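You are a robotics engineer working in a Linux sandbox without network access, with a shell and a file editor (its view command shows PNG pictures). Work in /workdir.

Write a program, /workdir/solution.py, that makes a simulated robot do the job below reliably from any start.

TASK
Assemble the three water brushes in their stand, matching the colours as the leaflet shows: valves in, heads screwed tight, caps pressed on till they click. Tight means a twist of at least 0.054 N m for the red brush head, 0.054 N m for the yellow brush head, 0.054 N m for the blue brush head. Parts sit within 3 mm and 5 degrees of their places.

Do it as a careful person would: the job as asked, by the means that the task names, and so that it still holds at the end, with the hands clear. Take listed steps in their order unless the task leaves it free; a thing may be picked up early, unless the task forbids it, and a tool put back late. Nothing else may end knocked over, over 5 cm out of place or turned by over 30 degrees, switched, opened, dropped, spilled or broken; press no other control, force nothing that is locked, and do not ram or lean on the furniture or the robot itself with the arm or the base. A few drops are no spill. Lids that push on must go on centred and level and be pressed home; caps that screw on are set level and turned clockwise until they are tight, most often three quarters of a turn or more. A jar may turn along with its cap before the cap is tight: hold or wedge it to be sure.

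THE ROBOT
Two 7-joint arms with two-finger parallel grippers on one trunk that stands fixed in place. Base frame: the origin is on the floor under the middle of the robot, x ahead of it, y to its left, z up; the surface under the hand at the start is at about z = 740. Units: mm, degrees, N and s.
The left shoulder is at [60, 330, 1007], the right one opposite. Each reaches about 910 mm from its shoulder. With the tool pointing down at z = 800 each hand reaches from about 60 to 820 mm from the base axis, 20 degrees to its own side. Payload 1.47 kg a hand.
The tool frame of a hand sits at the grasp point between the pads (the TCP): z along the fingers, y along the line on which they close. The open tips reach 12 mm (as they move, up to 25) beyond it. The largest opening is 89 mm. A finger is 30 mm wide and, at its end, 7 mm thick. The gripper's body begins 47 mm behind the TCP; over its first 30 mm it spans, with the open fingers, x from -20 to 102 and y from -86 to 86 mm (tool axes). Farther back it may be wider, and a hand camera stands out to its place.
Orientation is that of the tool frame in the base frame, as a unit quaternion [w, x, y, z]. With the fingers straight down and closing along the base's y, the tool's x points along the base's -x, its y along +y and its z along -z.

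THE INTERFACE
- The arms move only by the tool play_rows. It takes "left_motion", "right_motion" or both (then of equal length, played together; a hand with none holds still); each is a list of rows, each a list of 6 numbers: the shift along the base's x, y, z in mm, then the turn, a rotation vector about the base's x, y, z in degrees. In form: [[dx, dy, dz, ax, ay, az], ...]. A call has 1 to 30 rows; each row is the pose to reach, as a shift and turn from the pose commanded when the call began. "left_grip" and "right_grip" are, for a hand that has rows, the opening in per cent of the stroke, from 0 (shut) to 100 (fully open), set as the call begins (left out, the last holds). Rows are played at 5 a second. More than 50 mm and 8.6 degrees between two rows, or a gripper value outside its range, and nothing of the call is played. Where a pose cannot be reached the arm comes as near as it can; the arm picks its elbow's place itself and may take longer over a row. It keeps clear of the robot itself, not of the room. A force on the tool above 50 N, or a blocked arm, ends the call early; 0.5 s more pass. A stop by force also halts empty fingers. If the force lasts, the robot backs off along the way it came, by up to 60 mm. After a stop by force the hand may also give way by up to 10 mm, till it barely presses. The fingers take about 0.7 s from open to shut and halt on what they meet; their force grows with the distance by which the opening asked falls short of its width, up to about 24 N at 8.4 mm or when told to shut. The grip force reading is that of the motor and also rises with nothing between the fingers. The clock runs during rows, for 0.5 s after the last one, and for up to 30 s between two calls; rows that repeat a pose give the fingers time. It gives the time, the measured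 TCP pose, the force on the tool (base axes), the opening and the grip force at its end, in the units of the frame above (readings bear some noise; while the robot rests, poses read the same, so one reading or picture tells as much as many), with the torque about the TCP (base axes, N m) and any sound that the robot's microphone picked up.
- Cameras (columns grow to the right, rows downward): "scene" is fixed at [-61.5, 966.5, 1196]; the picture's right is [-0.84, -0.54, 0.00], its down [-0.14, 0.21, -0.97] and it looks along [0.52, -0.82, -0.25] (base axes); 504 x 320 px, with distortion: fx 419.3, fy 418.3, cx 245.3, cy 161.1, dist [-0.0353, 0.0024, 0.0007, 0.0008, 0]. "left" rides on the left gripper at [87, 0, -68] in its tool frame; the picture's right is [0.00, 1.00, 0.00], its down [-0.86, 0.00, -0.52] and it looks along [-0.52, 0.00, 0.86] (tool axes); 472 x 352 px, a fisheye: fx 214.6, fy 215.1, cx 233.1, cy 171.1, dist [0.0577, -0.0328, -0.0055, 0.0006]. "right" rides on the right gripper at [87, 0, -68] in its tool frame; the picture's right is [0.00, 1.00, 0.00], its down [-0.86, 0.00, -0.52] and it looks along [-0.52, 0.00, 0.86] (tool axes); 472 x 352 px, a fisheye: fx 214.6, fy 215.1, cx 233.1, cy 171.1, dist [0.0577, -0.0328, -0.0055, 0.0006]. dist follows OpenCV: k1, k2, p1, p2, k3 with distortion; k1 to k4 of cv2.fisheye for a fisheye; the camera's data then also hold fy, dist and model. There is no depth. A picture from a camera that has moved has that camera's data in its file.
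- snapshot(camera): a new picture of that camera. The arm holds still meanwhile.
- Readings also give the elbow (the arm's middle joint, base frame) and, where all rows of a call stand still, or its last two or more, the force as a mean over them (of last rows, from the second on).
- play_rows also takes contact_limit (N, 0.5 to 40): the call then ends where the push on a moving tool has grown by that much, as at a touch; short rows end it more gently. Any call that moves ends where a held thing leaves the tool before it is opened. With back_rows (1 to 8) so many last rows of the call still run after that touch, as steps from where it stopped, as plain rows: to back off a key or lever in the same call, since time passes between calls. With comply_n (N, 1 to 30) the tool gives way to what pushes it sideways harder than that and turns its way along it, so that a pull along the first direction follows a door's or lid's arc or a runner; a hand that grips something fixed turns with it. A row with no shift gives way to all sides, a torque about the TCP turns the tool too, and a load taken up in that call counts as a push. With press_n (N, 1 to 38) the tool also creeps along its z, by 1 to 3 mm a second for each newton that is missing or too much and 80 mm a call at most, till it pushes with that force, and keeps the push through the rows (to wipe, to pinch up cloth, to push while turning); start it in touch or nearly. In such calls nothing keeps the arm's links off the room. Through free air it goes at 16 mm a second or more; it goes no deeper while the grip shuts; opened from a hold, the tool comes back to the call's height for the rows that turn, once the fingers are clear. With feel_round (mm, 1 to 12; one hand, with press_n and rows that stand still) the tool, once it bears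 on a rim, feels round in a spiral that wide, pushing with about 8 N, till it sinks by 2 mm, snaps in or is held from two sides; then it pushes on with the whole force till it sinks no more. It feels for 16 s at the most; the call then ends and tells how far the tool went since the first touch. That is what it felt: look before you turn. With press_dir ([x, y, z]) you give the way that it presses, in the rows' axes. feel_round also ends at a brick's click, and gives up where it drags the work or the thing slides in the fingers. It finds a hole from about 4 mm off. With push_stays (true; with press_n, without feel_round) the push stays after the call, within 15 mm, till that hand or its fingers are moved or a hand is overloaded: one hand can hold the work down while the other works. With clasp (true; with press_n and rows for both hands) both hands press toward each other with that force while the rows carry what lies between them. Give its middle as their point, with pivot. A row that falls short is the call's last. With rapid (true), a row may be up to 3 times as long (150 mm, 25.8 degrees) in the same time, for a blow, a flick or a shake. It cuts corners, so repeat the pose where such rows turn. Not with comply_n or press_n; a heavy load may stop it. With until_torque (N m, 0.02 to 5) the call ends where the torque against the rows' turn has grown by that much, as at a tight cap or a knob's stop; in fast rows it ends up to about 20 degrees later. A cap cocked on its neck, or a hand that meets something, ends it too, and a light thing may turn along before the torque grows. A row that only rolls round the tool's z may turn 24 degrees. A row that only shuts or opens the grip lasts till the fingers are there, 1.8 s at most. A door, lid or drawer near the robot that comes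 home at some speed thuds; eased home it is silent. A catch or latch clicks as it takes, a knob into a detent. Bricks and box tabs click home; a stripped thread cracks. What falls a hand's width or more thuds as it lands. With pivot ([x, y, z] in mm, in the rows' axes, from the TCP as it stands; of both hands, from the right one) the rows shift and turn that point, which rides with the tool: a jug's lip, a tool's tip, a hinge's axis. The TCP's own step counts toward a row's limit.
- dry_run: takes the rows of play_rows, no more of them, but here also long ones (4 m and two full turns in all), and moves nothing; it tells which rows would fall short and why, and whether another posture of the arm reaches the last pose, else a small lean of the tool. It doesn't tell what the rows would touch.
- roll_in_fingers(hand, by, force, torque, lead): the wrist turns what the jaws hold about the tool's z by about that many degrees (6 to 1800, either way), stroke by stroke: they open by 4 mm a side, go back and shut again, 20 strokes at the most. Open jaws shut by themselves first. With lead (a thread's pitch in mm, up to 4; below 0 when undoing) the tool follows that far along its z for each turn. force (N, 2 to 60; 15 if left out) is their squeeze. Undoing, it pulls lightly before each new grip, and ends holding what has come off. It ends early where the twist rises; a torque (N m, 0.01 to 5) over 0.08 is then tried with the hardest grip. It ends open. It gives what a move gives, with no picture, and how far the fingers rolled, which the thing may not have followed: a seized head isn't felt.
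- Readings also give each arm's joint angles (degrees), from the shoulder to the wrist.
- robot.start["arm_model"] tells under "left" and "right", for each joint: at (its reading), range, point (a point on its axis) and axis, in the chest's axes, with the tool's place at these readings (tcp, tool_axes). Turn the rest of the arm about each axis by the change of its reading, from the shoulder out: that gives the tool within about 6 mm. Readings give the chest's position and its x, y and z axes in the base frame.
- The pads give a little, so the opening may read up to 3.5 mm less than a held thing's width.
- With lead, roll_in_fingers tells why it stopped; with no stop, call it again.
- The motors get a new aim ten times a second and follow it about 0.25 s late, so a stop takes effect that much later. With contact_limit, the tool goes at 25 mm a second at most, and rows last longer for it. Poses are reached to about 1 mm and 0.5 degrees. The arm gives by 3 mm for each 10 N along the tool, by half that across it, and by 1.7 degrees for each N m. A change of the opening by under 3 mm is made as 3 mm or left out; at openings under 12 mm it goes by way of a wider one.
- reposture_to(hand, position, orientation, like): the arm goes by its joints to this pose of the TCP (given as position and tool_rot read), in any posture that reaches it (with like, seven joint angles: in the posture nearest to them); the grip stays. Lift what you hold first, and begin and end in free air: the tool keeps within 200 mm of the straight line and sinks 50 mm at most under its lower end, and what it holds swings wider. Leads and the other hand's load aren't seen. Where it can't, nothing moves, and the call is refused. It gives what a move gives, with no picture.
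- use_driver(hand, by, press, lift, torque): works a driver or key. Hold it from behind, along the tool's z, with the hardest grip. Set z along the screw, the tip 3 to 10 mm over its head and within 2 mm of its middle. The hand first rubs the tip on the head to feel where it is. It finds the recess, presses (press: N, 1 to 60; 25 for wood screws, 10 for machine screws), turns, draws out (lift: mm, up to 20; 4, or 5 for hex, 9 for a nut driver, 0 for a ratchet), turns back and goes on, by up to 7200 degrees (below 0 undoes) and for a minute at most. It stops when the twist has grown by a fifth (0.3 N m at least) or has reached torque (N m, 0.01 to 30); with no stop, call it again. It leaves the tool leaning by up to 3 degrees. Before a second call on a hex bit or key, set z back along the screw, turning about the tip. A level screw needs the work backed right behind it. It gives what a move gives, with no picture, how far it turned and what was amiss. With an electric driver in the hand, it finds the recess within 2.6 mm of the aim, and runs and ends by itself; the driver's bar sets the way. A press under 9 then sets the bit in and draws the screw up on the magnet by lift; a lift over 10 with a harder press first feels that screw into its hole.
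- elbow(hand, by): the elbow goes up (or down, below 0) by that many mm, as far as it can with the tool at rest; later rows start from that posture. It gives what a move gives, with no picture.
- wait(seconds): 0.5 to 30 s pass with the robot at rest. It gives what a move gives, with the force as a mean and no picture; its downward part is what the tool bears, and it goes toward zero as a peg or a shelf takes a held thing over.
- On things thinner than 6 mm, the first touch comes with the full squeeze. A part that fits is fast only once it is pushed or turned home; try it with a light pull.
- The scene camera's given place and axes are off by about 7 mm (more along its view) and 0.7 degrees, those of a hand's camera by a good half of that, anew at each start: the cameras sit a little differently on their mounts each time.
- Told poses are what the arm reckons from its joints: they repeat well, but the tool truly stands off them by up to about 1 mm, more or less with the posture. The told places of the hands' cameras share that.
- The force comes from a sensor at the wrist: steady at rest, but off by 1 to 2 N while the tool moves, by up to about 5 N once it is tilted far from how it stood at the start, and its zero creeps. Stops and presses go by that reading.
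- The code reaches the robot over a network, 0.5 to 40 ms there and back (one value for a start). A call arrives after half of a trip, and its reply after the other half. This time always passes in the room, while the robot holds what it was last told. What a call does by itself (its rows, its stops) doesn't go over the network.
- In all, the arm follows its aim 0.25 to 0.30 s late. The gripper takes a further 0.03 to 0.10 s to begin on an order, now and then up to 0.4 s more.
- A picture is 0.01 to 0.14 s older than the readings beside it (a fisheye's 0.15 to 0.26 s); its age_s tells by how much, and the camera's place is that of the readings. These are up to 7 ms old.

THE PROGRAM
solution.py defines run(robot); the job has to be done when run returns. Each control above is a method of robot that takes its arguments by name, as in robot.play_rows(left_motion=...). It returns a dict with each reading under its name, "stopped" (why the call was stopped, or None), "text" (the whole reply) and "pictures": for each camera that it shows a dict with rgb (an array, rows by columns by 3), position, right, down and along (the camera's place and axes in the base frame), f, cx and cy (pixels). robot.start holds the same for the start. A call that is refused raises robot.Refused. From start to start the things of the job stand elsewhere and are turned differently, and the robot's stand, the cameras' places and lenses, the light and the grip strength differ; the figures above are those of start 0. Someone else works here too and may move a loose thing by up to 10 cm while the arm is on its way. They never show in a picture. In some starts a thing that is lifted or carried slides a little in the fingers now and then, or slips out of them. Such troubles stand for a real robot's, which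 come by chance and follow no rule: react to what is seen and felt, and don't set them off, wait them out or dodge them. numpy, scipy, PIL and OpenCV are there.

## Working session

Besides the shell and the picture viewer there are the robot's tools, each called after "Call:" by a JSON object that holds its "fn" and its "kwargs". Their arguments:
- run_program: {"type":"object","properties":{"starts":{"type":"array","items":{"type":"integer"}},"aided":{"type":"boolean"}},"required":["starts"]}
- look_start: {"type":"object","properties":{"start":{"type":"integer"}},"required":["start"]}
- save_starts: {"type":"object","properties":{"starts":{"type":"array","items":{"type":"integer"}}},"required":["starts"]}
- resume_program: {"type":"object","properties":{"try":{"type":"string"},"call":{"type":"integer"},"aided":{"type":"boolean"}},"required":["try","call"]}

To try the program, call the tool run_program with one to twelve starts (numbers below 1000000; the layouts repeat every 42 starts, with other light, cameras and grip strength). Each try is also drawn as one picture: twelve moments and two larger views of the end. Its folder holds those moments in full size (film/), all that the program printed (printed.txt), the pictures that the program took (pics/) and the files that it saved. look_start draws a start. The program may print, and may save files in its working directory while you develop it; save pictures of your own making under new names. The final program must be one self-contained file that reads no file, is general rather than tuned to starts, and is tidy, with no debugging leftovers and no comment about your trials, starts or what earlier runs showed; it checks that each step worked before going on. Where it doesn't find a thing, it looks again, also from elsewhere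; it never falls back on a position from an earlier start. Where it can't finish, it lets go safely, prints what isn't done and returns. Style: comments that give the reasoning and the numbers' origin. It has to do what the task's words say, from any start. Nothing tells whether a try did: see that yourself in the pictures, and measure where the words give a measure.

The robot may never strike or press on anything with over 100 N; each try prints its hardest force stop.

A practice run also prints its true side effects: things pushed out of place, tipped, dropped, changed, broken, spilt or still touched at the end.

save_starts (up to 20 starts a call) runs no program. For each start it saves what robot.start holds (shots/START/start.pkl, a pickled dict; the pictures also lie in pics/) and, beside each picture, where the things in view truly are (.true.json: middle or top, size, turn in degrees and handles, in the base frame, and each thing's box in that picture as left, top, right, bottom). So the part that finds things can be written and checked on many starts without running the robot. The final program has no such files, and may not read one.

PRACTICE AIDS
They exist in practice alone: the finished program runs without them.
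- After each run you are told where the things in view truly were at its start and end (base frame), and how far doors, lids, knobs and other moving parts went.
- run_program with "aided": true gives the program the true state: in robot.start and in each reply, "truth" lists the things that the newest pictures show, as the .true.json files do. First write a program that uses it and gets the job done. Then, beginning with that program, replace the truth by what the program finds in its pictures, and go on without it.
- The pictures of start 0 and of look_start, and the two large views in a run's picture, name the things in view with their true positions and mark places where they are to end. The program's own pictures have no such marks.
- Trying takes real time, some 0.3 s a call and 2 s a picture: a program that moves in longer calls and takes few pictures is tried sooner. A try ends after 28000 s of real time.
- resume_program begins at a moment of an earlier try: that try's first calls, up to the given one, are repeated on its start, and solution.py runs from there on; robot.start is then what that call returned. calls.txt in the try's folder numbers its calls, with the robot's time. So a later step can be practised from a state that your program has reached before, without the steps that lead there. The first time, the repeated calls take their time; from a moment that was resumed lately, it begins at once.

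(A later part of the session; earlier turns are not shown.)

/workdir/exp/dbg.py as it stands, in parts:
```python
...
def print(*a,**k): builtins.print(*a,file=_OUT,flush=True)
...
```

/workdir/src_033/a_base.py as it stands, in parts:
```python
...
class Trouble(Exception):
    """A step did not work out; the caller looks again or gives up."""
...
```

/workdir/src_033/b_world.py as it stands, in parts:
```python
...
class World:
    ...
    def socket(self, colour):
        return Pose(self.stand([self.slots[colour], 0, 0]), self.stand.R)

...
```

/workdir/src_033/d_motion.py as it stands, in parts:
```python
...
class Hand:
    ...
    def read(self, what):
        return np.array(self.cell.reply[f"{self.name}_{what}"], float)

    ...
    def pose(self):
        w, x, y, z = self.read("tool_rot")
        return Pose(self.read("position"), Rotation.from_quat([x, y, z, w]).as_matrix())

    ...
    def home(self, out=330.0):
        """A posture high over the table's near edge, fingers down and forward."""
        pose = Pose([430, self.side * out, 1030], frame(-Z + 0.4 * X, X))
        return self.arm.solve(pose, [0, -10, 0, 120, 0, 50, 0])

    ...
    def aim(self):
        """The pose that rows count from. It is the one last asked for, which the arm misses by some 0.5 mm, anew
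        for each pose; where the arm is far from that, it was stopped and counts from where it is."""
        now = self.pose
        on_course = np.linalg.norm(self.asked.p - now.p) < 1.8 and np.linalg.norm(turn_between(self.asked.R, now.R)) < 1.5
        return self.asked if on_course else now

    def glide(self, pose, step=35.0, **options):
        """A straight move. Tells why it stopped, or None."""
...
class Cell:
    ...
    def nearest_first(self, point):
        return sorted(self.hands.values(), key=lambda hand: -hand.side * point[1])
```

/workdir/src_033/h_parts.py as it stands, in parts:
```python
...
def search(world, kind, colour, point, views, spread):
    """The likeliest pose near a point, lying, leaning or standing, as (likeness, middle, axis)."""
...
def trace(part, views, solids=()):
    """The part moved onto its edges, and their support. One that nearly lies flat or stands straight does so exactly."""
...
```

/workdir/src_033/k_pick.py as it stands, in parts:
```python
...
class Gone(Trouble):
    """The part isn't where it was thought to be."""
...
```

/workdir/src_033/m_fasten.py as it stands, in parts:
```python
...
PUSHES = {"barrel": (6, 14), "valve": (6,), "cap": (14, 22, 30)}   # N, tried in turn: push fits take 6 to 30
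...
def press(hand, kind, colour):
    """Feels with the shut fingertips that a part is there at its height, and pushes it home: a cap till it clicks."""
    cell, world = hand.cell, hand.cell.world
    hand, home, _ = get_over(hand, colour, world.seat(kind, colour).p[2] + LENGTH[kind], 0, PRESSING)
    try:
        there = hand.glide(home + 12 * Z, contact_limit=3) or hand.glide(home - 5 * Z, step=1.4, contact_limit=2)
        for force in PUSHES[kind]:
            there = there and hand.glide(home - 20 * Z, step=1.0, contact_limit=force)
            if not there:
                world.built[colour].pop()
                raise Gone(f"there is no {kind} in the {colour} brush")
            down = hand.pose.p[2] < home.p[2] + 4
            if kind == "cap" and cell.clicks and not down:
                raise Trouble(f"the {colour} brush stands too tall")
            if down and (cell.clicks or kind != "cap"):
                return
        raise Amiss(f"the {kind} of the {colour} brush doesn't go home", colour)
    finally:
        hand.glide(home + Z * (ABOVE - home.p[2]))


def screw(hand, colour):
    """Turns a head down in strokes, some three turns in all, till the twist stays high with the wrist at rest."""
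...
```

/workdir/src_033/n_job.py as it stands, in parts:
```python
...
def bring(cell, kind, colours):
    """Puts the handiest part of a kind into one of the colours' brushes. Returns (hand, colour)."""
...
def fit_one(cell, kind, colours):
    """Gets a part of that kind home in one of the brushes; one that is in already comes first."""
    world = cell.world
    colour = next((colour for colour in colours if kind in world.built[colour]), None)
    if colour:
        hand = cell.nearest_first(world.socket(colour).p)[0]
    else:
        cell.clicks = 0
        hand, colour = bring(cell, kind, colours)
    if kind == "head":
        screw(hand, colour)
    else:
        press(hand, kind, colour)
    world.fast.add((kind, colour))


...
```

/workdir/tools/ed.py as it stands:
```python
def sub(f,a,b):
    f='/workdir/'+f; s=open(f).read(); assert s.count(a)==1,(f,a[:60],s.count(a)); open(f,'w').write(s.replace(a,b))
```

Call:
{"fn": "run_program", "kwargs": {"starts": [174,48,132,26,145,143], "aided": true}}

```text
start 174: the program ran to its end; ended at 1609 s after 916 calls; force stops 0; side effects: none; picture: runs/034_start174/film.png
truly, at the start (base frame, mm): water brush stand middle [675.0, 48.0, 758.0], turned -160.0 degrees; red water brush barrel middle [669.0, 225.0, 768.0], turned -110.0 degrees; flow valve middle [829.0, 348.0, 751.0], turned 138.0 degrees; yellow water brush barrel middle [712.0, 341.0, 768.0], turned -110.0 degrees; flow valve middle [775.0, 357.0, 760.0], turned 97.0 degrees; blue water brush barrel middle [690.0, 283.0, 768.0], turned -110.0 degrees; flow valve middle [736.0, 191.0, 760.0], turned 171.0 degrees; red brush head middle [694.0, -276.0, 759.0], turned -41.0 degrees; red brush cap middle [732.0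, -121.0, 759.0], turned -45.0 degrees; yellow brush head middle [640.0, -143.0, 759.0], turned -53.0 degrees; yellow brush cap middle [668.0, -212.0, 759.0], turned -41.0 degrees; blue brush head middle [738.0, -170.0, 759.0], turned -66.0 degrees; blue brush cap middle [917.0, -199.0, 750.0], turned 4.0 degrees; water brush parts board middle [717.0, 273.0, 751.0], turned -110.0 degrees; water brush parts board middle [735.0, -180.0, 748.0], turned -90.0 degrees
truly, at the end (base frame, mm): water brush stand middle [675.0, 48.0, 758.0], turned -160.0 degrees; red water brush barrel middle [728.0, 63.0, 799.0], turned -162.0 degrees; yellow water brush barrel middle [676.0, 44.0, 799.0], turned -161.0 degrees; blue water brush barrel middle [624.0, 24.0, 799.0], turned -161.0 degrees; red brush head middle [728.0, 63.0, 867.0], turned -100.0 degrees; red brush cap middle [728.0, 63.0, 890.0], turned -112.0 degrees; yellow brush head middle [676.0, 44.0, 868.0], turned -101.0 degrees; yellow brush cap middle [676.0, 44.0, 890.0], turned -143.0 degrees; blue brush head middle [624.0, 24.0, 870.0], turned -109.0 degrees; blue brush cap middle [624.0, 24.0, 890.0], turned -16.0 degrees; red painting shirt middle [662.0, -487.0, 762.0], its own corners (two of the hem, then the upper outer ends) [[642.0, -529.0, 741.0], [677.0, -494.0, 762.0], [596.0, -571.0, 743.0], [737.0, -519.0, 741.0]], the middle of its top edge [584.0, -387.0, 744.0], 24% lying open
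12 fast; clock 1609.5 real 2536 cpu 255

start 48: the program ran to its end; ended at 2595 s after 1593 calls; force stops 0; side effects: none; picture: runs/034_start48/film.png
truly, at the start (base frame, mm): water brush stand middle [675.0, 48.0, 758.0], turned -160.0 degrees; red water brush barrel middle [669.0, 225.0, 768.0], turned -110.0 degrees; yellow water brush barrel middle [712.0, 341.0, 768.0], turned -110.0 degrees; blue water brush barrel middle [690.0, 283.0, 768.0], turned -110.0 degrees; flow valve middle [736.0, 191.0, 760.0], turned 171.0 degrees; red brush head middle [694.0, -276.0, 759.0], turned -41.0 degrees; red brush cap middle [732.0, -121.0, 759.0], turned -45.0 degrees; yellow brush head middle [640.0, -143.0, 759.0], turned -53.0 degrees; yellow brush cap middle [668.0, -212.0, 759.0], turned -41.0 degrees; blue brush head middle [738.0, -170.0, 759.0], turned -66.0 degrees; blue brush cap middle [917.0, -199.0, 750.0], turned 4.0 degrees; water brush parts board middle [735.0, -180.0, 748.0], turned -90.0 degrees
truly, at the end (base frame, mm): water brush stand middle [675.0, 48.0, 758.0], turned -160.0 degrees; red water brush barrel middle [729.0, 63.0, 799.0], turned -160.0 degrees; yellow water brush barrel middle [676.0, 44.0, 799.0], turned -162.0 degrees; blue water brush barrel middle [624.0, 24.0, 799.0], turned -162.0 degrees; red brush head middle [729.0, 63.0, 867.0], turned -116.0 degrees; red brush cap middle [728.0, 64.0, 891.0], turned -116.0 degrees; yellow brush head middle [676.0, 44.0, 868.0], turned -161.0 degrees; yellow brush cap middle [676.0, 44.0, 890.0], turned -143.0 degrees; blue brush head middle [624.0, 24.0, 870.0], turned -118.0 degrees; blue brush cap middle [624.0, 24.0, 890.0], turned -67.0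 degrees; red painting shirt middle [662.0, -487.0, 762.0], its own corners (two of the hem, then the upper outer ends) [[642.0, -529.0, 741.0], [677.0, -494.0, 762.0], [596.0, -571.0, 743.0], [737.0, -519.0, 741.0]], the middle of its top edge [584.0, -387.0, 744.0], 24% lying open; water brush parts board middle [735.0, -180.0, 748.0], turned -90.0 degrees
11 fast; clock 2595.0 real 4132 cpu 455

start 132: the program ran to its end; ended at 1822 s after 1082 calls; force stops 0; side effects: none; picture: runs/034_start132/film.png
truly, at the start (base frame, mm): water brush stand middle [675.0, 48.0, 758.0], turned -160.0 degrees; red water brush barrel middle [669.0, 225.0, 768.0], turned -110.0 degrees; yellow water brush barrel middle [712.0, 341.0, 768.0], turned -110.0 degrees; flow valve middle [775.0, 357.0, 760.0], turned 97.0 degrees; blue water brush barrel middle [690.0, 283.0, 768.0], turned -110.0 degrees; flow valve middle [736.0, 191.0, 760.0], turned 171.0 degrees; red brush head middle [694.0, -276.0, 759.0], turned -41.0 degrees; red brush cap middle [732.0, -121.0, 759.0], turned -45.0 degrees; yellow brush head middle [640.0, -143.0, 759.0], turned -53.0 degrees; yellow brush cap middle [668.0, -212.0, 759.0], turned -41.0 degrees; blue brush head middle [738.0, -170.0, 759.0], turned -66.0 degrees; blue brush cap middle [917.0, -199.0, 750.0], turned 4.0 degrees; water brush parts board middle [735.0, -180.0, 748.0], turned -90.0 degrees
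truly, at the end (base frame, mm): water brush stand middle [675.0, 48.0, 758.0], turned -160.0 degrees; red water brush barrel middle [729.0, 63.0, 799.0], turned -162.0 degrees; yellow water brush barrel middle [676.0, 44.0, 799.0], turned -162.0 degrees; blue water brush barrel middle [624.0, 24.0, 799.0], turned -162.0 degrees; red brush head middle [729.0, 63.0, 867.0], turned -99.0 degrees; red brush cap middle [729.0, 63.0, 890.0], turned -113.0 degrees; yellow brush head middle [676.0, 44.0, 868.0], turned -99.0 degrees; yellow brush cap middle [676.0, 44.0, 890.0], turned -147.0 degrees; blue brush head middle [623.0, 24.0, 870.0], turned -119.0 degrees; blue brush cap middle [623.0, 24.0, 890.0], turned -102.0 degrees; red painting shirt middle [662.0, -487.0, 762.0], its own corners (two of the hem, then the upper outer ends) [[642.0, -529.0, 741.0], [677.0, -494.0, 762.0], [596.0, -571.0, 743.0], [737.0, -519.0, 741.0]], the middle of its top edge [584.0, -387.0, 744.0], 24% lying open
12 fast; clock 1822.1 real 2858 cpu 285

start 26: the program ran to its end; ended at 1192 s after 713 calls; force stops 0; side effects: none; picture: runs/034_start26/film.png
truly, at the start (base frame, mm): water brush stand middle [555.0, 3.0, 758.0], turned -133.0 degrees; red water brush barrel middle [578.0, 226.0, 768.0], turned -110.0 degrees; flow valve middle [686.0, 293.0, 760.0], turned -21.0 degrees; yellow water brush barrel middle [619.0, 342.0, 768.0], turned -110.0 degrees; flow valve middle [528.0, 308.0, 751.0], turned -136.0 degrees; blue water brush barrel middle [599.0, 284.0, 768.0], turned -110.0 degrees; flow valve middle [645.0, 178.0, 760.0], turned 148.0 degrees; red brush head middle [627.0, -281.0, 758.0], turned 65.0 degrees; red brush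 cap middle [562.0, -128.0, 758.0], turned -1.0 degrees; yellow brush head middle [638.0, -383.0, 750.0], turned 97.0 degrees; yellow brush cap middle [727.0, -153.0, 759.0], turned 7.0 degrees; blue brush head middle [759.0, -225.0, 749.0], turned -11.0 degrees; blue brush cap middle [541.0, -309.0, 759.0], turned -59.0 degrees; water brush parts board middle [635.0, -230.0, 748.0], turned -90.0 degrees; water brush parts board middle [626.0, 274.0, 751.0], turned -110.0 degrees
truly, at the end (base frame, mm): water brush stand middle [555.0, 3.0, 758.0], turned -133.0 degrees; red water brush barrel middle [596.0, 42.0, 799.0], turned -135.0 degrees; flow valve middle [558.0, 0.0, 851.0], turned -57.0 degrees; yellow water brush barrel middle [558.0, 1.0, 799.0], turned -135.0 degrees; flow valve middle [520.0, -41.0, 851.0], turned -157.0 degrees; blue water brush barrel middle [520.0, -40.0, 799.0], turned -135.0 degrees; red brush head middle [596.0, 42.0, 867.0], turned 150.0 degrees; red brush cap middle [596.0, 42.0, 890.0], turned 152.0 degrees; yellow brush head middle [558.0, 1.0, 868.0], turned 128.0 degrees; yellow brush cap middle [558.0, 1.0, 890.0], turned -17.0 degrees; blue brush head middle [520.0, -40.0, 870.0], turned 108.0 degrees; blue brush cap middle [520.0, -40.0, 890.0], turned -145.0 degrees; red painting shirt middle [562.0, -537.0, 762.0], its own corners (two of the hem, then the upper outer ends) [[542.0, -579.0, 741.0], [577.0, -544.0, 762.0], [496.0, -621.0, 743.0], [637.0, -569.0, 741.0]], the middle of its top edge [484.0, -437.0, 744.0], 24% lying open; water brush parts board middle [626.0, 274.0, 751.0], turned -110.0 degrees
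12 fast; clock 1192.3 real 1967 cpu 186

start 145: the program ran to its end; ended at 1285 s after 786 calls; force stops 0; side effects: none; picture: runs/034_start145/film.png
truly, at the start (base frame, mm): water brush stand middle [520.0, -3.0, 758.0], turned 38.0 degrees; red water brush barrel middle [566.0, 169.0, 768.0], turned -100.0 degrees; flow valve middle [767.0, 258.0, 746.0], turned -89.0 degrees; yellow water brush barrel middle [587.0, 292.0, 768.0], turned -100.0 degrees; flow valve middle [637.0, 374.0, 746.0], turned 133.0 degrees; blue water brush barrel middle [577.0, 230.0, 768.0], turned -100.0 degrees; flow valve middle [669.0, 276.0, 760.0], turned -73.0 degrees; red brush head middle [467.0, -170.0, 750.0], turned -162.0 degrees; red brush cap middle [726.0, -110.0, 750.0], turned 73.0 degrees; yellow brush head middle [726.0, -245.0, 759.0], turned -172.0 degrees; yellow brush cap middle [619.0, -177.0, 759.0], turned 111.0 degrees; blue brush head middle [494.0, -291.0, 750.0], turned 28.0 degrees; blue brush cap middle [523.0, -240.0, 755.0], turned -108.0 degrees; water brush parts board middle [635.0, -230.0, 748.0], turned -90.0 degrees; water brush parts board middle [605.0, 225.0, 751.0], turned -100.0 degrees
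truly, at the end (base frame, mm): water brush stand middle [520.0, -3.0, 758.0], turned 38.0 degrees; red water brush barrel middle [474.0, -34.0, 799.0], turned -143.0 degrees; flow valve middle [518.0, 1.0, 851.0], turned 47.0 degrees; yellow water brush barrel middle [518.0, 1.0, 799.0], turned -144.0 degrees; flow valve middle [474.0, -34.0, 851.0], turned 158.0 degrees; blue water brush barrel middle [562.0, 35.0, 799.0], turned -144.0 degrees; flow valve middle [562.0, 35.0, 851.0], turned 96.0 degrees; red brush head middle [473.0, -34.0, 867.0], turned -166.0 degrees; red brush cap middle [473.0, -34.0, 890.0], turned -179.0 degrees; yellow brush head middle [518.0, 1.0, 868.0], turned 139.0 degrees; yellow brush cap middle [518.0, 1.0, 890.0], turned 132.0 degrees; blue brush head middle [562.0, 35.0, 870.0], turned -5.0 degrees; blue brush cap middle [562.0, 35.0, 890.0], turned 31.0 degrees; red painting shirt middle [562.0, -537.0, 762.0], its own corners (two of the hem, then the upper outer ends) [[542.0, -579.0, 741.0], [577.0, -544.0, 762.0], [496.0, -621.0, 743.0], [637.0, -569.0, 741.0]], the middle of its top edge [484.0, -437.0, 744.0], 24% lying open; water brush parts board middle [605.0, 225.0, 751.0], turned -100.0 degrees
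12 fast; clock 1285.2 real 2107 cpu 184

start 143: the program ran to its end; ended at 1408 s after 834 calls; force stops 0; side effects: none; picture: runs/034_start143/film.png
truly, at the start (base frame, mm): water brush stand middle [658.0, -12.0, 758.0], turned -32.0 degrees; red water brush barrel middle [656.0, 168.0, 768.0], turned -90.0 degrees; flow valve middle [732.0, 377.0, 746.0], turned -7.0 degrees; yellow water brush barrel middle [656.0, 292.0, 768.0], turned -90.0 degrees; flow valve middle [683.0, 336.0, 751.0], turned -112.0 degrees; blue water brush barrel middle [656.0, 230.0, 768.0], turned -90.0 degrees; flow valve middle [705.0, 138.0, 760.0], turned -121.0 degrees; red brush head middle [587.0, -275.0, 758.0], turned 66.0 degrees; red brush cap middle [758.0, -171.0, 759.0], turned -4.0 degrees; yellow brush head middle [676.0, -319.0, 758.0], turned 86.0 degrees; yellow brush cap middle [507.0, -238.0, 750.0], turned 178.0 degrees; blue brush head middle [688.0, -152.0, 758.0], turned 79.0 degrees; blue brush cap middle [829.0, -350.0, 750.0], turned 169.0 degrees; water brush parts board middle [685.0, 230.0, 751.0], turned -90.0 degrees; water brush parts board middle [675.0, -232.0, 748.0], turned -91.0 degrees
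truly, at the end (base frame, mm): water brush stand middle [658.0, -12.0, 758.0], turned -32.0 degrees; red water brush barrel middle [613.0, 21.0, 799.0], turned -34.0 degrees; flow valve middle [707.0, -39.0, 851.0], turned -24.0 degrees; yellow water brush barrel middle [660.0, -9.0, 799.0], turned -35.0 degrees; flow valve middle [660.0, -9.0, 851.0], turned 108.0 degrees; blue water brush barrel middle [707.0, -39.0, 799.0], turned -34.0 degrees; flow valve middle [613.0, 21.0, 851.0], turned 167.0 degrees; red brush head middle [613.0, 21.0, 867.0], turned -129.0 degrees; red brush cap middle [613.0, 21.0, 890.0], turned -113.0 degrees; yellow brush head middle [660.0, -9.0, 868.0], turned -154.0 degrees; yellow brush cap middle [660.0, -9.0, 890.0], turned 166.0 degrees; blue brush head middle [707.0, -39.0, 870.0], turned -121.0 degrees; blue brush cap middle [707.0, -39.0, 890.0], turned -116.0 degrees; red painting shirt middle [612.0, -537.0, 762.0], its own corners (two of the hem, then the upper outer ends) [[592.0, -579.0, 741.0], [627.0, -544.0, 762.0], [546.0, -621.0, 743.0], [687.0, -569.0, 741.0]], the middle of its top edge [534.0, -437.0, 744.0], 24% lying open
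12 fast; clock 1407.7 real 2217 cpu 215
```

```bash
cd /workdir; python tools/sum.py 034 | cut -c1-220 | head -90; grep -n "snap \|STOCK" runs/034_start48/trace.txt | cut -c1-260 | tail -30
```

```text
26: 673 yellow head MISS; 1180 All three brushes are assembled.; 1180 END 1192.3 real 1967 cpu 186
48: 294 LAY; 1119 there is no cap in red brush; 1172 SHOVE x4; 1306 fingers find no hold on blue cap; 1407 SHOVE x2; 1506 LAY; 1605 red cap MISS x2; 1752 red cap has moved; 1844 red cap MISS x9; 2595 Not done: red cap; 2
132: 407 valve MISS; 545 LAY; 1403 SHOVE x4; 1539 fingers find no hold on blue cap; 1555 SHOVE x4; 1695 fingers find no hold on blue cap; 1735 LAY; 1809 All three brushes are assembled.; 1809 END 1822.1 real 2858 cpu 285
143: 167 LAY; 195 yellow barrel MISS; 294 outofreach; 428 LAY; 608 fingers met something on their way down to valve; 1394 All three brushes are assembled.; 1394 END 1407.7 real 2217 cpu 215
145: 919 hopoff x4; 919 right arm took another posture than one that was checked; 1193 LAY; 1274 All three brushes are assembled.; 1274 END 1285.2 real 2107 cpu 184
174: 172 LAY; 1271 SHOVE x4; 1413 fingers find no hold on blue cap; 1448 fingers met something on their way down to blue cap; 1461 SHOVE; 1524 LAY; 1596 All three brushes are assembled.; 1596 END 1609.5 real 2536 cpu 255
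26:  snap 7 t=95.6 the right hand can't reach its place
29:STOCK 99.7 stand [676.  44. 776.] boards 2 clutter 1 ['red cap [ 732. -120.  758.]', 'blue barrel [690. 282. 768.]', 'blue head [ 720. -172.  758.]', 'yellow head [ 651. -131.  759.]', 'red head [ 683. -264.  759.]', 'red barrel [669. 224. 768.]', 'yellow b
310:  snap 8 t=1119.5 there is no cap in the red brush
318:STOCK 1147.9 stand [676.  43. 776.] boards 2 clutter 1 ['blue cap [ 917. -199.  750.]', 'yellow cap [ 669. -213.  759.]', 'red cap [ 580. -387.  748.]']
351:  snap 9 t=1306.6 the fingers find no hold on the blue cap
380:     > play_rows 1383.4 heard: snap | stopped in row 17 (left hand): touch
436:     > play_rows 1591.5 heard: snap | stopped in row 16 (right hand): touch
441:  snap 10 t=1605.0 the red cap isn't where it seemed to be
449:STOCK 1630.1 stand [676.  43. 776.] boards 2 clutter 1 ['red cap [ 590. -380.  748.]']
453:  snap 11 t=1648.5 the red cap isn't where it seemed to be
469:STOCK 1717.8 stand [676.  43. 776.] boards 2 clutter 1 ['red cap [ 562. -518.  752.]']
477:  snap 12 t=1752.3 the red cap has moved
493:STOCK 1819.7 stand [676.  43. 776.] boards 2 clutter 1 ['red cap [ 621. -565.  746.]']
497:  snap 13 t=1844.5 the red cap isn't where it seemed to be
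513:STOCK 1914.4 stand [676.  43. 776.] boards 2 clutter 1 ['red cap [ 553. -503.  764.]']
517:  snap 14 t=1942.0 the red cap isn't where it seemed to be
533:STOCK 2011.1 stand [676.  43. 776.] boards 2 clutter 1 ['red cap [ 560. -514.  756.]']
537:  snap 15 t=2036.5 the red cap isn't where it seemed to be
553:STOCK 2104.8 stand [676.  43. 776.] boards 2 clutter 1 ['red cap [ 790. -522.  766.]']
557:  snap 16 t=2124.8 the red cap isn't where it seemed to be
573:STOCK 2196.3 stand [676.  43. 776.] boards 2 clutter 1 ['red cap [ 560. -491.  754.]']
577:  snap 17 t=2219.0 the red cap isn't where it seemed to be
593:STOCK 2287.6 stand [676.  43. 776.] boards 2 clutter 1 ['red cap [ 561. -518.  751.]']
597:  snap 18 t=2313.6 the red cap isn't where it seemed to be
613:STOCK 2382.7 stand [676.  43. 776.] boards 2 clutter 1 ['red cap [ 620. -565.  746.]']
617:  snap 19 t=2407.1 the red cap isn't where it seemed to be
633:STOCK 2478.3 stand [676.  43. 776.] boards 2 clutter 1 ['red cap [ 579. -387.  749.]']
637:  snap 20 t=2500.7 the red cap isn't where it seemed to be
653:STOCK 2573.1 stand [676.  43. 776.] boards 2 clutter 1 ['red cap [ 559. -493.  752.]']
657:  snap 21 t=2595.0 the red cap isn't where it seemed to be
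```

```bash
cd /workdir; sed -n 283,320p runs/034_start48/trace.txt | cut -c1-250; sed -n 437,476p runs/034_start48/trace.txt | cut -c1-200; cat src/h_parts.py
```

```text
  pic 75 examine t=1037.6
  pic 76 examine t=1043.4
   examined red cap [ 733.4 -122.3  758.9] [-0.7  -0.71 -0.  ] err [ 0.4  0.7 -0.1] tilt 90/90
PICK red cap right t=1043.4 pitch 70 side 1 tip [-1.5 28. ] open 28.0 merit 1.29 tilt 20
  pic 77 pick t=1058.3
     come_down fit 0.84 [ 750.6 -105.   758.9]
     shut 19.2
   picked w 19.2
PUT red cap red t=1066.8
  pic 78 put t=1075.5
     held 0.52 [ 0.   0.1 -0.1] 0.0 err [-0.   0.9 -0.3] tilt 0/1
     sight_brush fit 0.91 [675.1  44.  776. ]
     brush 0.73 [727.9  64.  850. ]
  pic 79 put t=1081.9
     held 0.63 [ 0.  -0.   0.1] 0.4 err [ 0.1  0.8 -0.2] tilt 0/1
     sight_brush fit 0.99 [675.2  43.7 776. ]
     brush 0.71 [728.   63.7 850. ]
   home [724.2  42.  901.5]
     touch feel_in lim 3 at [724.5  42.3 902.9] short [0.3 0.3 8.4] F [0.  0.4 1.7] w 19.2
   in True
PRESS cap red t=1093.8
  pic 80 get_over t=1104.5
     sight_brush fit 1.00 [676.6  43.7 776. ]
     brush 0.72 [728.5  62.3 850. ]
   over left [729.2  63.  939.2] lean 16 [('barrel', [729.0, 63.0, 799.0], 0), ('head', [729.0, 63.0, 867.0], 0), ('cap', [729.0, 64.0, 891.0], 0)]
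     touch press lim 2 at [729.6  63.3 940.2] short [0.4 0.3 6. ] F [0.  0.  1.5] w 0.0
     touch press lim 14 at [732.4  62.1 939.8] short [ 3.2 -0.9 20.6] F [-0.1 -0.1  3.4] w 0.0
  snap 8 t=1119.5 there is no cap in the red brush
there is no cap in the red brush
  pic 81 survey t=1127.8
  pic 82 survey t=1132.5
  pic 83 survey t=1135.5
  pic 84 survey t=1141.5
  pic 85 survey t=1145.0
  pic 86 survey t=1147.9
STOCK 1147.9 stand [676.  43. 776.] boards 2 clutter 1 ['blue cap [ 917. -199.  750.]', 'yellow cap [ 669. -213.  759.]', 'red cap [ 580. -387.  748.]']
EXAMINE blue cap right t=1147.9 [ 917. -199.  750.]
  pic 87 examine t=1162.5
     touch press lim 14 at [625.1  24.8 938.9] short [ 1.4  0.1 20.6] F [-0.2  0.5  1.7] w 0.0
EXAMINE red cap right t=1592.5 [ 580. -387.  748.]
  pic 120 examine t=1599.4
  pic 121 examine t=1605.0
  snap 10 t=1605.0 the red cap isn't where it seemed to be
the red cap isn't where it seemed to be
  pic 122 survey t=1611.4
  pic 123 survey t=1615.0
  pic 124 survey t=1618.0
  pic 125 survey t=1623.4
  pic 126 survey t=1627.0
  pic 127 survey t=1630.1
STOCK 1630.1 stand [676.  43. 776.] boards 2 clutter 1 ['red cap [ 590. -380.  748.]']
EXAMINE red cap right t=1630.1 [ 590. -380.  748.]
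  pic 128 examine t=1642.7
  pic 129 examine t=1648.5
  snap 11 t=1648.5 the red cap isn't where it seemed to be
the red cap isn't where it seemed to be
  pic 130 survey t=1655.0
  pic 131 survey t=1658.5
  pic 132 survey t=1661.5
  pic 133 survey t=1668.6
  pic 134 survey t=1673.3
  pic 135 survey t=1679.8
  pic 136 survey t=1684.0
  pic 137 survey t=1690.4
  pic 138 survey t=1694.0
  pic 139 survey t=1697.1
  pic 140 survey t=1704.4
  pic 141 survey t=1709.0
  pic 142 survey t=1714.5
  pic 143 survey t=1717.8
STOCK 1717.8 stand [676.  43. 776.] boards 2 clutter 1 ['red cap [ 562. -518.  752.]']
EXAMINE red cap right t=1717.8 [ 562. -518.  752.]
  pic 144 examine t=1737.7
  pic 145 examine t=1743.7
   examined red cap [ 560.6 -515.7  753.7] [ 0.53 -0.82 -0.21] err [-167.4 -579.7 -137.3] tilt 102/0
PICK red cap right t=1743.7 pitch 110 side 1 tip [-7.11 27.1 ] open 61 merit 0.79 tilt 8
  pic 146 pick t=1752.3
     come_down fit 0.05 [ 547.8 -495.4  758.7]


# ---------------------------------------------------------------- finding the parts

# The stretches of each part that show its colour, as (from, to, radius).
SHOWN = {"barrel": [(0, 90, 9.5), (90, 102, 6.5)], "valve": [(0, 10, 3.6), (10, 21, 5.7)],
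         "head": [(0, 27, 10)], "cap": [(0, 49, 9.5)]}
LYING_HEIGHT = {"barrel": 7.5, "valve": 5.7, "head": 10.0, "cap": 9.6}


def material_of(kind, colour):
    return "black" if kind == "valve" else colour


def likeness(kind, colour, middles, axes, views):
    """For many poses at once: how well the part's colour fills its shape, and stops at its sides and at both ends."""
    stretches, total, weight = SHOWN[kind], 0.0, 1e-6
    for view in views:
        scale = view.scale(middles[0])
        margin, ray = max(2.5, 1.8 / scale), unit(middles - view.pose.p)
        side = unit(np.cross(axes, ray) + 1e-6)
        along, end_on = np.cross(ray, side), (axes * ray).sum(axis=1)[:, None, None]
        (bottom, _, low), (_, top, high) = stretches[0], stretches[-1]
        # Probes as (along the axis, to the side, past an end's face as it is seen, and a plain margin past that).
        wall = 0.7 * (kind == "head")   # neither end of a head has its colour, so its probes keep to the near wall
        groups = [[(z, k * r, wall * r, 0) for a, b, r in stretches for z in np.linspace(a + 2, b - 2, (b - a) // 8 + 2) for k in (-0.6, 0, 0.6)],
                  [(z, k * (r + margin), 0, 0) for a, b, r in stretches for z in np.linspace(a + 3, b - 3, (b - a) // 8 + 2) for k in (-1, 1)],
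                  [(bottom, k * low, -low, -margin) for k in (-0.5, 0, 0.5)], [(top, k * high, high, margin) for k in (-0.5, 0, 0.5)]]
        means, seen = [], []
        for group in groups:
            z, out, face, past = np.array(group).T[:, None, :, None]
            past = past + face * (np.abs(end_on) if means else end_on)
            pixels = view.project(middles[:, None] + (z - MIDDLE[kind]) * axes[:, None] + out * side[:, None] + past * along[:, None])
            free = sample(view.map("free"), pixels)
            means.append((sample(view.map(material_of(kind, colour)), pixels) * free).sum(axis=1) / (free.sum(axis=1) + 1e-6))
            seen.append(free.mean(axis=1))
        share = np.mean(seen, axis=0) ** 4 * scale ** 2
        total = total + share * (means[0] - 0.5 * means[1] - 0.3 * means[2] - 0.3 * means[3])
        weight = weight + share
    return total / (weight + 0.02)


def lay(kind, middle, axis):
    """The pose of a part with its x level."""
    R = frame(axis, np.cross(Z, axis) + 1e-6 * Y)
    return Pose(middle - MIDDLE[kind] * R[:, 2], R)


def gap_under(kind, middles, axes, supports):
    """For many poses at once: how far the part is over the table or the nearest support."""
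    down = (axes * axes[:, 2:] - Z)[:, None]
    z, radius = np.array([(z, min(r, LYING_HEIGHT[kind])) for a, b, r in SHOWN[kind] for z in np.linspace(a, b, (b - a) // 6 + 1)]).T
    underside = (middles[:, None] + (z - MIDDLE[kind])[:, None] * axes[:, None] + radius[:, None] * down).reshape(-1, 3)
    gaps = np.min([underside[:, 2] - TABLE] + [solid.distance(underside) for solid in supports], axis=0)
    return gaps.reshape(len(middles), -1).min(axis=1)


def unrest(kind, middles, axes, supports):
    """A penalty for poses that float, sink into their support, or lean: nearly all parts lie flat or stand."""
    gap = gap_under(kind, middles, axes, supports)
    return 0.02 * np.clip(gap - 1, 0, 10) + 0.05 * np.maximum(-gap - 1, 0) + 0.2 * np.abs(axes[:, 2]) * np.linalg.norm(axes[:, :2], axis=1)


def search(world, kind, colour, point, views, spread):
    """The likeliest pose near a point, lying, leaning or standing, as (likeness, middle, axis)."""
    supports = near(world.supports(), point, SHOWN[kind][-1][1] / 2 + spread + 10)
    ways = [heading(yaw) for yaw in range(0, 180 if kind in ("head", "cap") else 360, 20)]
    poses = [(point + [x, y, z], way) for x, y in grid(*[np.linspace(-spread, spread, 4)] * 2) for z in (-9, 0, 9) for way in ways + [Z]]
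    middles, axes = np.array(poses).transpose(1, 0, 2)
    rng, size = np.random.default_rng(0), np.array([[spread / 3, spread / 3, 3.5], [0.2, 0.2, 0.2]])
    for round_ in range(6):   # each round scatters new poses round the best ones, less widely than the last
        scores = likeness(kind, colour, middles, axes, views) - unrest(kind, middles, axes, supports)
        order = np.argsort(-scores)[:10]
        best = scores[order[0]], middles[order[0]], axes[order[0]]
        if best[0] < 0.15 + 0.05 * round_:
            break
        noise = rng.normal(size=(2, 160, 3)) * size[:, None]
        noise[:, :10], noise[1, 80:, 2] = 0, 0
        middles, axes = np.tile(middles[order], (16, 1)) + noise[0], unit(np.tile(axes[order], (16, 1)) + noise[1])
        size *= 0.68
    return best


def closed_end(cap, views):
    """Above 0 if the cap's top looks like its closed end, which has an opaque band of fuller colour than the tube."""
    votes = 0.0
    for view in views:
        facing = frame(cap.pose.axis, view.pose.p - cap.middle)
        points = np.array([[cap.pose(z * Z) + 9.5 * facing @ heading(around) for around in (-50, -30, -10, 10, 30, 50)]
                           for z in (LENGTH["cap"] - 2.2, LENGTH["cap"] - 8, 2.2, 8)])
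        rgb = view.at("rgb", points)
        fullness = np.log(np.ptp(rgb, axis=2) + 5)
        if view.at("free", points).min() > 0.99:
            side_on = np.linalg.norm(np.cross(cap.pose.axis, unit(view.pose.p - cap.middle)))
            votes += np.median(fullness[0] - fullness[1] - fullness[2] + fullness[3]) * (side_on * view.scale(cap.middle)) ** 2
    return votes


def nose_end(head, views, solids):
    """Above 0 if the head's top looks like its nose: the end that faces a camera is white there, or else a dark bore."""
    votes = 0.0
    for view in views:
        toward = unit(view.pose.p - head.middle)
        facing, end_on = frame(head.pose.axis, toward), toward @ head.pose.axis
        face = head.middle + np.sign(end_on) * MIDDLE["head"] * head.pose.axis + np.outer([-3, 0, 3], facing[:, 1])
        wall = np.array([head.middle + 10 * facing @ heading(around) for around in (-45, -20, 20, 45)])
        if shows(view, np.vstack([face, wall]), solids).all():
            whiter = np.log((np.median(view.at("rgb", face).min(axis=1)) + 5) / (np.median(view.at("rgb", wall).min(axis=1)) + 5))
            pixels = 10 * abs(end_on) * view.scale(head.middle)   # half the face's width, as it is seen
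            votes += np.sign(end_on) * np.clip(whiter - 0.25, -0.4, 0.4) * ramp(pixels, 2, 8)
    return votes


def trace(part, views, solids=()):
    """The part moved onto its edges, and their support. One that nearly lies flat or stands straight does so exactly."""
    kind, pivot = part.kind, MIDDLE[part.kind] * Z
    pose, _ = fit(part.pieces(), part.pose, views, [3, 2, 3, 7, 10, 3], pivot, max(3.0, 4 * views[0].scale(part.middle)), solids)
    slant, nearly = angle(pose.axis, Z), 14 if kind == "valve" else 5
    slack = [2, 2, 2, 5, 5, 3]
    if abs(slant - 90) < nearly:
        pose, slack = lay(kind, pose(pivot), pose.axis * [1, 1, 0]), [2, 2, 2, 0, 5, 0]
    elif abs(slant - 90) > 90 - nearly:
        pose, slack = lay(kind, pose(pivot), Z * np.sign(pose.axis[2])), [2, 2, 2, 0, 0, 0]
    pose, support = fit(part.pieces(), pose, views, slack, pivot, 2.5, solids)
    return part.at(pose), support


def identify(kind, colour, middle, axis, views, solids=()):
    """Fits the part both ways round, and returns the better one with its edges' support."""
    options, ways = [], [axis, -axis]
    if kind == "valve":   # so stubby that its colour says little about its slant
        level = unit(axis * [1, 1, 0] + 1e-6 * X)
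        ways = [level * sign * np.cos(slant) + Z * np.sin(slant) for sign in (1, -1) for slant in (-0.7, 0, 0.7)]
        ways = [Z, -Z] + [way for way in ways if abs(way @ axis) > 0.6]
    for way in ways:
        shift = (way - axis) * (MIDDLE[kind] - SHOWN[kind][-1][1] / 2)
        part, support = trace(Part(kind, colour, lay(kind, middle + shift, way)), views, solids)
        if kind == "cap":
            hint = closed_end(part, views)
        elif kind == "head":
            hint = nose_end(part, views, solids) + fit(part.pieces()[1:], part.pose, views, [0.5, 0.5, 1, 3, 3, 0], MIDDLE[kind] * Z, 2, solids)[1]
        else:
            hint = 0.5 * likeness(kind, colour, part.middle[None], part.pose.axis[None], views)[0]
        slanted = abs(part.pose.axis[2]) * np.linalg.norm(part.pose.axis[:2])
        upturned = kind == "valve" and part.pose.axis[2] < -0.9   # rare, and an upright one with its stem in shadow looks alike
        options.append((support + hint - 0.3 * slanted - 0.2 * upturned, support, part))
    _, support, part = max(options, key=lambda option: option[0])
    return part, support


def could_lie_at(world, points):
    """False for the leaflet's print, for points inside the stand, and for those in the air beside it."""
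    on_leaflet = world.leaflet.local(points)
    behind_leaflet = (np.abs(on_leaflet[..., 0]) < LEAFLET_SIZE[0] / 2) & (on_leaflet[..., 2] < 0)
    over_stand = (np.abs(world.stand.local(points) - STAND_OFFSET * Y)[..., :2] < STAND_SIZE[:2] / 2).all(axis=-1)
    return ~behind_leaflet & (over_stand == (points[..., 2] > STAND_TOP))


def overlap(part, other):
    """Whether the coloured stretches of two parts are in one place. A head's white nose may well lie inside a cap."""
    cores = part.pose(np.outer(np.linspace(3, SHOWN[part.kind][-1][1] - 3, 8), Z))
    return min(solid.distance(cores).min() for solid in other.solids()[:1 if other.kind == "head" else None]) < 1


def nearest_views(world, views, point, count):
    """The nearest views that have the point in sight."""
    views = [view for view in views if shows(view, point[None], world.fixtures())[0]]
    return sorted(views, key=lambda view: -view.scale(point))[:count]


def doubt(world, point):
    """Counts against places that have misled before, and against the folds and shadows of other things."""
    return 0.4 * sum(np.linalg.norm(point - place) < 12 for place in world.mistaken) + 0.2 * (point[2] > STAND_TOP) \
        + 0.25 * bool(near(world.clutter, point, 20))


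def find_parts(world, views, wanted):
    """Looks over the table and the stand's top for the wanted (kind, colour) pairs; the best matches get their
    places first."""
    plans, options = [Plan(views, z) for z in (TABLE + 7, BOARD_TOP + 9, BOARD_TOP + 18, STAND_TOP + 8)], []
    for kind, colour in dict.fromkeys(wanted):
        disc, apart, most = (("black", 4, 10), 14, 16) if kind == "valve" else ((colour, 7, 18), 22, 9)
        # The views agree on a spot only in the plan at its own height.
        scores = np.array([plan.spots(*disc) * could_lie_at(world, plan.points) for plan in plans])
        heights = np.array([plan.points[0, 0, 2] for plan in plans])[scores.argmax(axis=0)]
        peaks = plans[0].peaks(scores.max(axis=0), apart, 0.15, 40, heights)
        peaks.sort(key=lambda peak: doubt(world, peak[1]) - peak[0])
        sights = [(point, nearest_views(world, views, point, 3)) for _, point in peaks[:most]]
        guesses = [(*search(world, kind, colour, point, best, 24 if kind == "barrel" else 9), best) for point, best in sights if best]
        parts = []
        for score, middle, axis, best in sorted(guesses, key=lambda guess: doubt(world, guess[1]) - guess[0]):
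            if score > 0.35 and len(parts) < wanted.count((kind, colour)) + 3 and could_lie_at(world, middle) \
                    and all(np.linalg.norm(middle - part.middle) > 7 for part in parts):
                part, support = identify(kind, colour, middle, axis, best, world.fixtures())
                parts.append(part)
                options.append((score + 0.5 * support - doubt(world, middle), part))
    found, missing = [], list(wanted)
    for score, part in sorted(options, key=lambda option: -option[0]):
        if (part.kind, part.colour) in missing and not any(overlap(part, other) or overlap(other, part) for other in found):
            missing.remove((part.kind, part.colour))
            found.append(part)
    return found
```

```bash
cd /workdir; ls runs/034_start48 | head; head -3 runs/034_start48/calls.txt | cut -c1-200; awk '{print}' runs/034_start48/calls.txt | grep -n " 11[01][0-9]\.[0-9]" | cut -c1-260 | head -20; grep -h "touch press lim 14" runs/03[24]_*/trace.txt | awk '{print}' | sed 's/.*short//' | cut -c1-60 | sort | uniq -c | sort -k3 | head -100 | awk '{printf "%s %s %s %s | ", $2,$3,$4,$5} END{print ""}'; grep -c "lim 22" runs/0[23]*/trace.txt | grep -v ":0"
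```

```text
calls.txt
film
film.png
log.pkl
pics
printed.txt
solution.py
trace.txt
1 1.9 s reposture_to
2 3.8 s reposture_to
3 5.2 s play_rows
616:616 1101.5 s reposture_to
617:617 1103.4 s reposture_to
618:618 1104.5 s wait
619:619 1104.5 s snapshot
620:620 1107.5 s play_rows
621:621 1110.3 s play_rows
622:622 1114.7 s play_rows
623:623 1119.5 s play_rows
[ 0.2 -0. 20.3] | [ 0.3 -0.2 20.4] | [ 0.5 0.3 20.2] | [ 0.5 0.4 21.6] | [ 0.5 1.1 20.4] | [ 0.5 -0.2 20.6] | [ 0.5 -0.5 20.5] | [ 0.7 0.4 20.6] | [ 0.7 0.7 20.4] | [ 0.7 0.9 20.5] | [ 0.7 1. 20.4] | [ 0.8 0.4 20.5] | [ 0.8 0.7 22. | [ 0.8 1.3 20.5] | [ 0.9 0.4 20.7] | [ 0.9 1. 20.4] | [ 0.9 1.1 20.5] | [ 0.9 -0.2 21. | [ 1. 0.1 20.8] | [ 1. 0.4 22.9] | [ 1. 1.3 20. | [ 1.2 0.1 19.5] | [ 1.2 1. 20.1] | [ 1.2 -0.2 20.5] | [ 1.2 -0.4 20. | [ 1.2 -0.7 20.4] | [ 1.3 0.3 20.3] | [ 1.3 0.8 20.1] | [ 1.3 0.9 20.4] | [ 1.3 1. 20.6] | [ 1.3 1.2 20.5] | [ 1.3 -0.8 20. | [ 1.4 0.1 20.6] | [ 1.4 0.5 20.6] | [ 1.5 0.9 20.4] | [ 1.8 -0.7 19.7] | [ 2.1 2.9 20.6] | [ 2.4 2. 20.6] | [ 2.5 1.5 20.4] | [ 2.5 2.2 20.9] | [ 2.6 1.3 20.8] | [ 2.6 2. 20.9] | [ 2.7 1.8 20.7] | [ 2.8 0.5 19.5] | [ 2.8 -1.1 19.7] | [ 3.2 -0.9 20.6] | [ 3.7 -0.7 20.1] | 
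```

```bash
cd /workdir; python - <<'EOF'
import glob,re,collections
rows=[]
for f in sorted(glob.glob('runs/0[23]*/trace.txt')):
    L=open(f).read().split('\n')
    for i,l in enumerate(L):
        if l.startswith('PRESS cap'):
            blk=[]
            for m in L[i+1:i+14]:
                if m.startswith(('EXAMINE','PRESS','END','STOCK')): break
                blk.append(m)
            t='\n'.join(blk)
            lean=re.search(r'over (\w+) \[(.*?)\] lean (\d+)',t); row=re.search(r'heard: (\w+).*stopped in row (\d+)',t)
            t2=re.search(r'lim 2 at .*short \[(.*?)\]',t); t14=re.search(r'lim 14 at .*short \[(.*?)\]',t)
            prev='\n'.join(L[i-6:i]); early='heard' in prev
            if lean: rows.append((f[5:-10],lean.group(1),int(lean.group(3)),row and int(row.group(2)),t2 and float(t2.group(1).split()[-1]),t14 and t14.group(1),early))
c=collections.Counter((r[2],r[3],r[6]) for r in rows)
for k in sorted(c,key=str): print(k,c[k])
print([r for r in rows if r[3] is None and not r[6]])
print(collections.Counter((r[2],round(r[4]) if r[4] else None) for r in rows))
EOF
```

```text
(0, 10, False) 5
(0, 12, False) 2
(0, 13, False) 5
(0, 14, False) 42
(0, 15, False) 77
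(0, 16, False) 73
(0, 17, False) 10
(0, 9, False) 1
(0, None, True) 13
(16, 17, False) 1
(16, 18, False) 1
(16, 19, False) 2
(16, 20, False) 4
(16, None, False) 5
(30, 18, False) 1
(30, None, False) 1
[('023_start39', 'right', 30, None, 6.9, None, False), ('024_start9', 'right', 16, None, 6.2, None, False), ('025_start6', 'left', 16, None, 6.1, None, False), ('026_start131', 'left', 16, None, 6.0, None, False), ('027_start143', 'right', 16, None, 5.8, None, False), ('034_start48', 'left', 16, None, 6.0, ' 3.2 -0.9 20.6', False)]
Counter({(0, 7): 122, (0, 6): 90, (16, 6): 12, (0, 8): 11, (0, 5): 3, (30, 7): 2, (0, 9): 2, (16, 8): 1})
```

```bash
cd /workdir; for r in 024_start9 025_start6 026_start131 027_start143; do echo == $r; grep -A12 "^PRESS cap" runs/$r/trace.txt | grep -B1 -A5 "lean 16" | grep -v "fit\|brush 0\|pic " | cut -c1-200; done; sed -n '/^def press/,/^def screw/p' src_027/m_fasten.py
```

```text
== 024_start9
   over right [701.3  -9.2 939.2] lean 16 [('barrel', [702.0, -9.0, 799.0], 0), ('head', [702.0, -9.0, 867.0], 0), ('cap', [702.0, -9.0, 891.0], 0)]
     touch press lim 2 at [701.3  -9.2 940.4] short [-0.  -0.   6.2] F [-1.5 -0.1  1.8] w 0.0
     > play_rows 1497.5 heard: snap
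Not done: yellow head, blue head, yellow cap, blue cap
END 1503.1 real 2345 cpu 306
== 025_start6
   over left [729.6  62.7 939.2] lean 16 [('barrel', [729.0, 62.0, 799.0], 0), ('head', [729.0, 62.0, 867.0], 0), ('cap', [729.0, 62.0, 891.0], 0)]
     touch press lim 2 at [730.   62.  940.4] short [ 0.4 -0.7  6.1] F [ 0.  -0.2  0.6] w 0.0
     > play_rows 1279.1 heard: snap
EXAMINE yellow cap right t=1280.8 [ 669. -212.  759.]
== 026_start131
   over left [703.3  90.8 939.2] lean 16 [('barrel', [702.0, 90.0, 799.0], 0), ('valve', [702.0, 89.0, 851.0], 0), ('head', [702.0, 90.0, 867.0], 0), ('cap', [702.0, 90.0, 891.0], 0)]
     touch press lim 2 at [704.3  90.3 940.3] short [ 1.  -0.5  6. ] F [ 0.3 -0.3  1. ] w 0.0
     > play_rows 1263.6 heard: snap
EXAMINE blue cap right t=1264.7 [ 697. -173.  759.]
== 027_start143
   over right [707.2 -38.  939.2] lean 16 [('valve', [707.0, -39.0, 851.0], 0), ('barrel', [707.0, -39.0, 799.0], 0), ('head', [707.0, -39.0, 870.0], 0), ('cap', [707.0, -39.0, 891.0], 0)]
     touch press lim 2 at [707.4 -37.7 940. ] short [0.2 0.3 5.8] F [-1.6 -0.1  0.9] w 0.0
     > play_rows 1429.2 heard: snap
All three brushes are assembled.
END 1433.2 real 2914 cpu 229
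def press(hand, kind, colour):
    """Feels with the shut fingertips that a part is there at its height, and pushes it home: a cap till it clicks."""
    cell, world = hand.cell, hand.cell.world
    hand, home, _ = get_over(hand, colour, world.seat(kind, colour).p[2] + LENGTH[kind], 0, PRESSING)
    try:
        if not (hand.glide(home + 12 * Z, contact_limit=3) or hand.glide(home - 5 * Z, step=1.4, contact_limit=2)):
            world.built[colour].pop()
            raise Gone(f"there is no {kind} in the {colour} brush")
        for force in (14, 22, 30) if kind == "cap" else (6,):
            hand.glide(home - 15 * Z, step=1.0, contact_limit=force)
            if cell.clicks:
                break
        if not cell.clicks and (kind == "cap" or hand.pose.p[2] > home.p[2] + 3):
            raise Amiss(f"the {kind} of the {colour} brush doesn't go home", colour)
        if hand.pose.p[2] > home.p[2] + 3:
            raise Trouble(f"the {colour} brush stands too tall")
    finally:
        hand.glide(home + Z * (ABOVE - home.p[2]))


def screw(hand, colour):
```

```bash
cd /workdir; export OMP_NUM_THREADS=1; python - <<'EOF'
exec(open('tools/ed.py').read())
sub('src/m_fasten.py','''        there = hand.glide(home + 12 * Z, contact_limit=3) or hand.glide(home - 5 * Z, step=1.4, contact_limit=2)
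        for force in PUSHES[kind]:
            there = there and hand.glide(home - 20 * Z, step=1.0, contact_limit=force)
            if not there:
                world.built[colour].pop()
                raise Gone(f"there is no {kind} in the {colour} brush")
            down = hand.pose.p[2] < home.p[2] + 4
''','''        if not (hand.glide(home + 12 * Z, contact_limit=3) or hand.glide(home - 5 * Z, step=1.4, contact_limit=2)):
            world.built[colour].pop()
            raise Gone(f"there is no {kind} in the {colour} brush")
        for force in PUSHES[kind]:
            # Far out, the arm gives by 1.5 mm for each newton. A limit holds for one call, which has 30 rows at most.
            deep = home - (7 + 1.5 * force) * Z
            hand.glide(deep, step=max((hand.aim.p[2] - deep.p[2]) / 29, 1), contact_limit=force)
            if hand.pose.p[2] < home.p[2] - 4:
                raise Trouble(f"the fingers don't bear on the {kind} of the {colour} brush")
            down = hand.pose.p[2] < home.p[2] + 4
''')
sub('src/n_job.py','''    colour = next((colour for colour in colours if kind in world.built[colour]), None)
    if colour:
        hand = cell.nearest_first(world.socket(colour).p)[0]
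    else:
        cell.clicks = 0
        hand, colour = bring(cell, kind, colours)
    if kind == "head":
        screw(hand, colour)
    else:
        press(hand, kind, colour)
    world.fast.add((kind, colour))
''','''    colour = next((colour for colour in colours if kind in world.built[colour]), colours[0])
    hand = cell.nearest_first(world.socket(colour).p)[0]
    if kind not in world.built[colour]:
        cell.clicks = 0
        if cell.setbacks % 5 == 4:   # a part that can't be had may be in its place after all; the fingers will tell
            world.built[colour].append(kind)
        else:
            hand, colour = bring(cell, kind, colours)
    if kind == "head":
        screw(hand, colour)
    else:
        press(hand, kind, colour)
    world.fast.add((kind, colour))
    cell.clicks = 0
''')
EOF
ls exp | tr '\n' ' '; grep -l "world_of\|log.pkl" exp/*.py | head -20; cat exp/res*.py 2>/dev/null | head -40
```

```text
b1.py b2.py base.py c1.py c2.py c3.py c4.py cam.py col.py collect.py collect2.py dbg.py h0.py h1.py h2.py h3.py hp.py hp2.py inject.py inject2.py kin.py l1.py more.py o1.py one.py only_explore.py p1.py p2.py probe174.py q1.py q10.py q11.py q12.py q13.py q14.py q15.py q16.py q17.py q18.py q19.py q2.py q20.py q3.py q4.py q5.py q6.py q7.py q8.py q9.py r1.py r10.py r11.py r2.py r3.py r4.py r5.py r6.py r7.py r8.py r9.py s1.py s2.py s3.py t1.py t10.py t2.py t3.py t4.py t5.py t6.py t7.py t8.py t9.py u1.py u2.py u3.py u4.py u5.py u6.py v1.py v2.py exp/base.py
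exp/collect.py
exp/collect2.py
exp/dbg.py
exp/h0.py
exp/hp.py
exp/hp2.py
exp/l1.py
exp/q11.py
exp/q15.py
exp/q17.py
exp/q3.py
exp/q8.py
exp/r2.py
exp/r4.py
```

Call:
{"fn": "save_starts", "kwargs": {"starts": [48]}}

```text
shots/48: start.pkl, pics/000_scene.true.json, pics/000_right.true.json, pics/000_left.true.json
```

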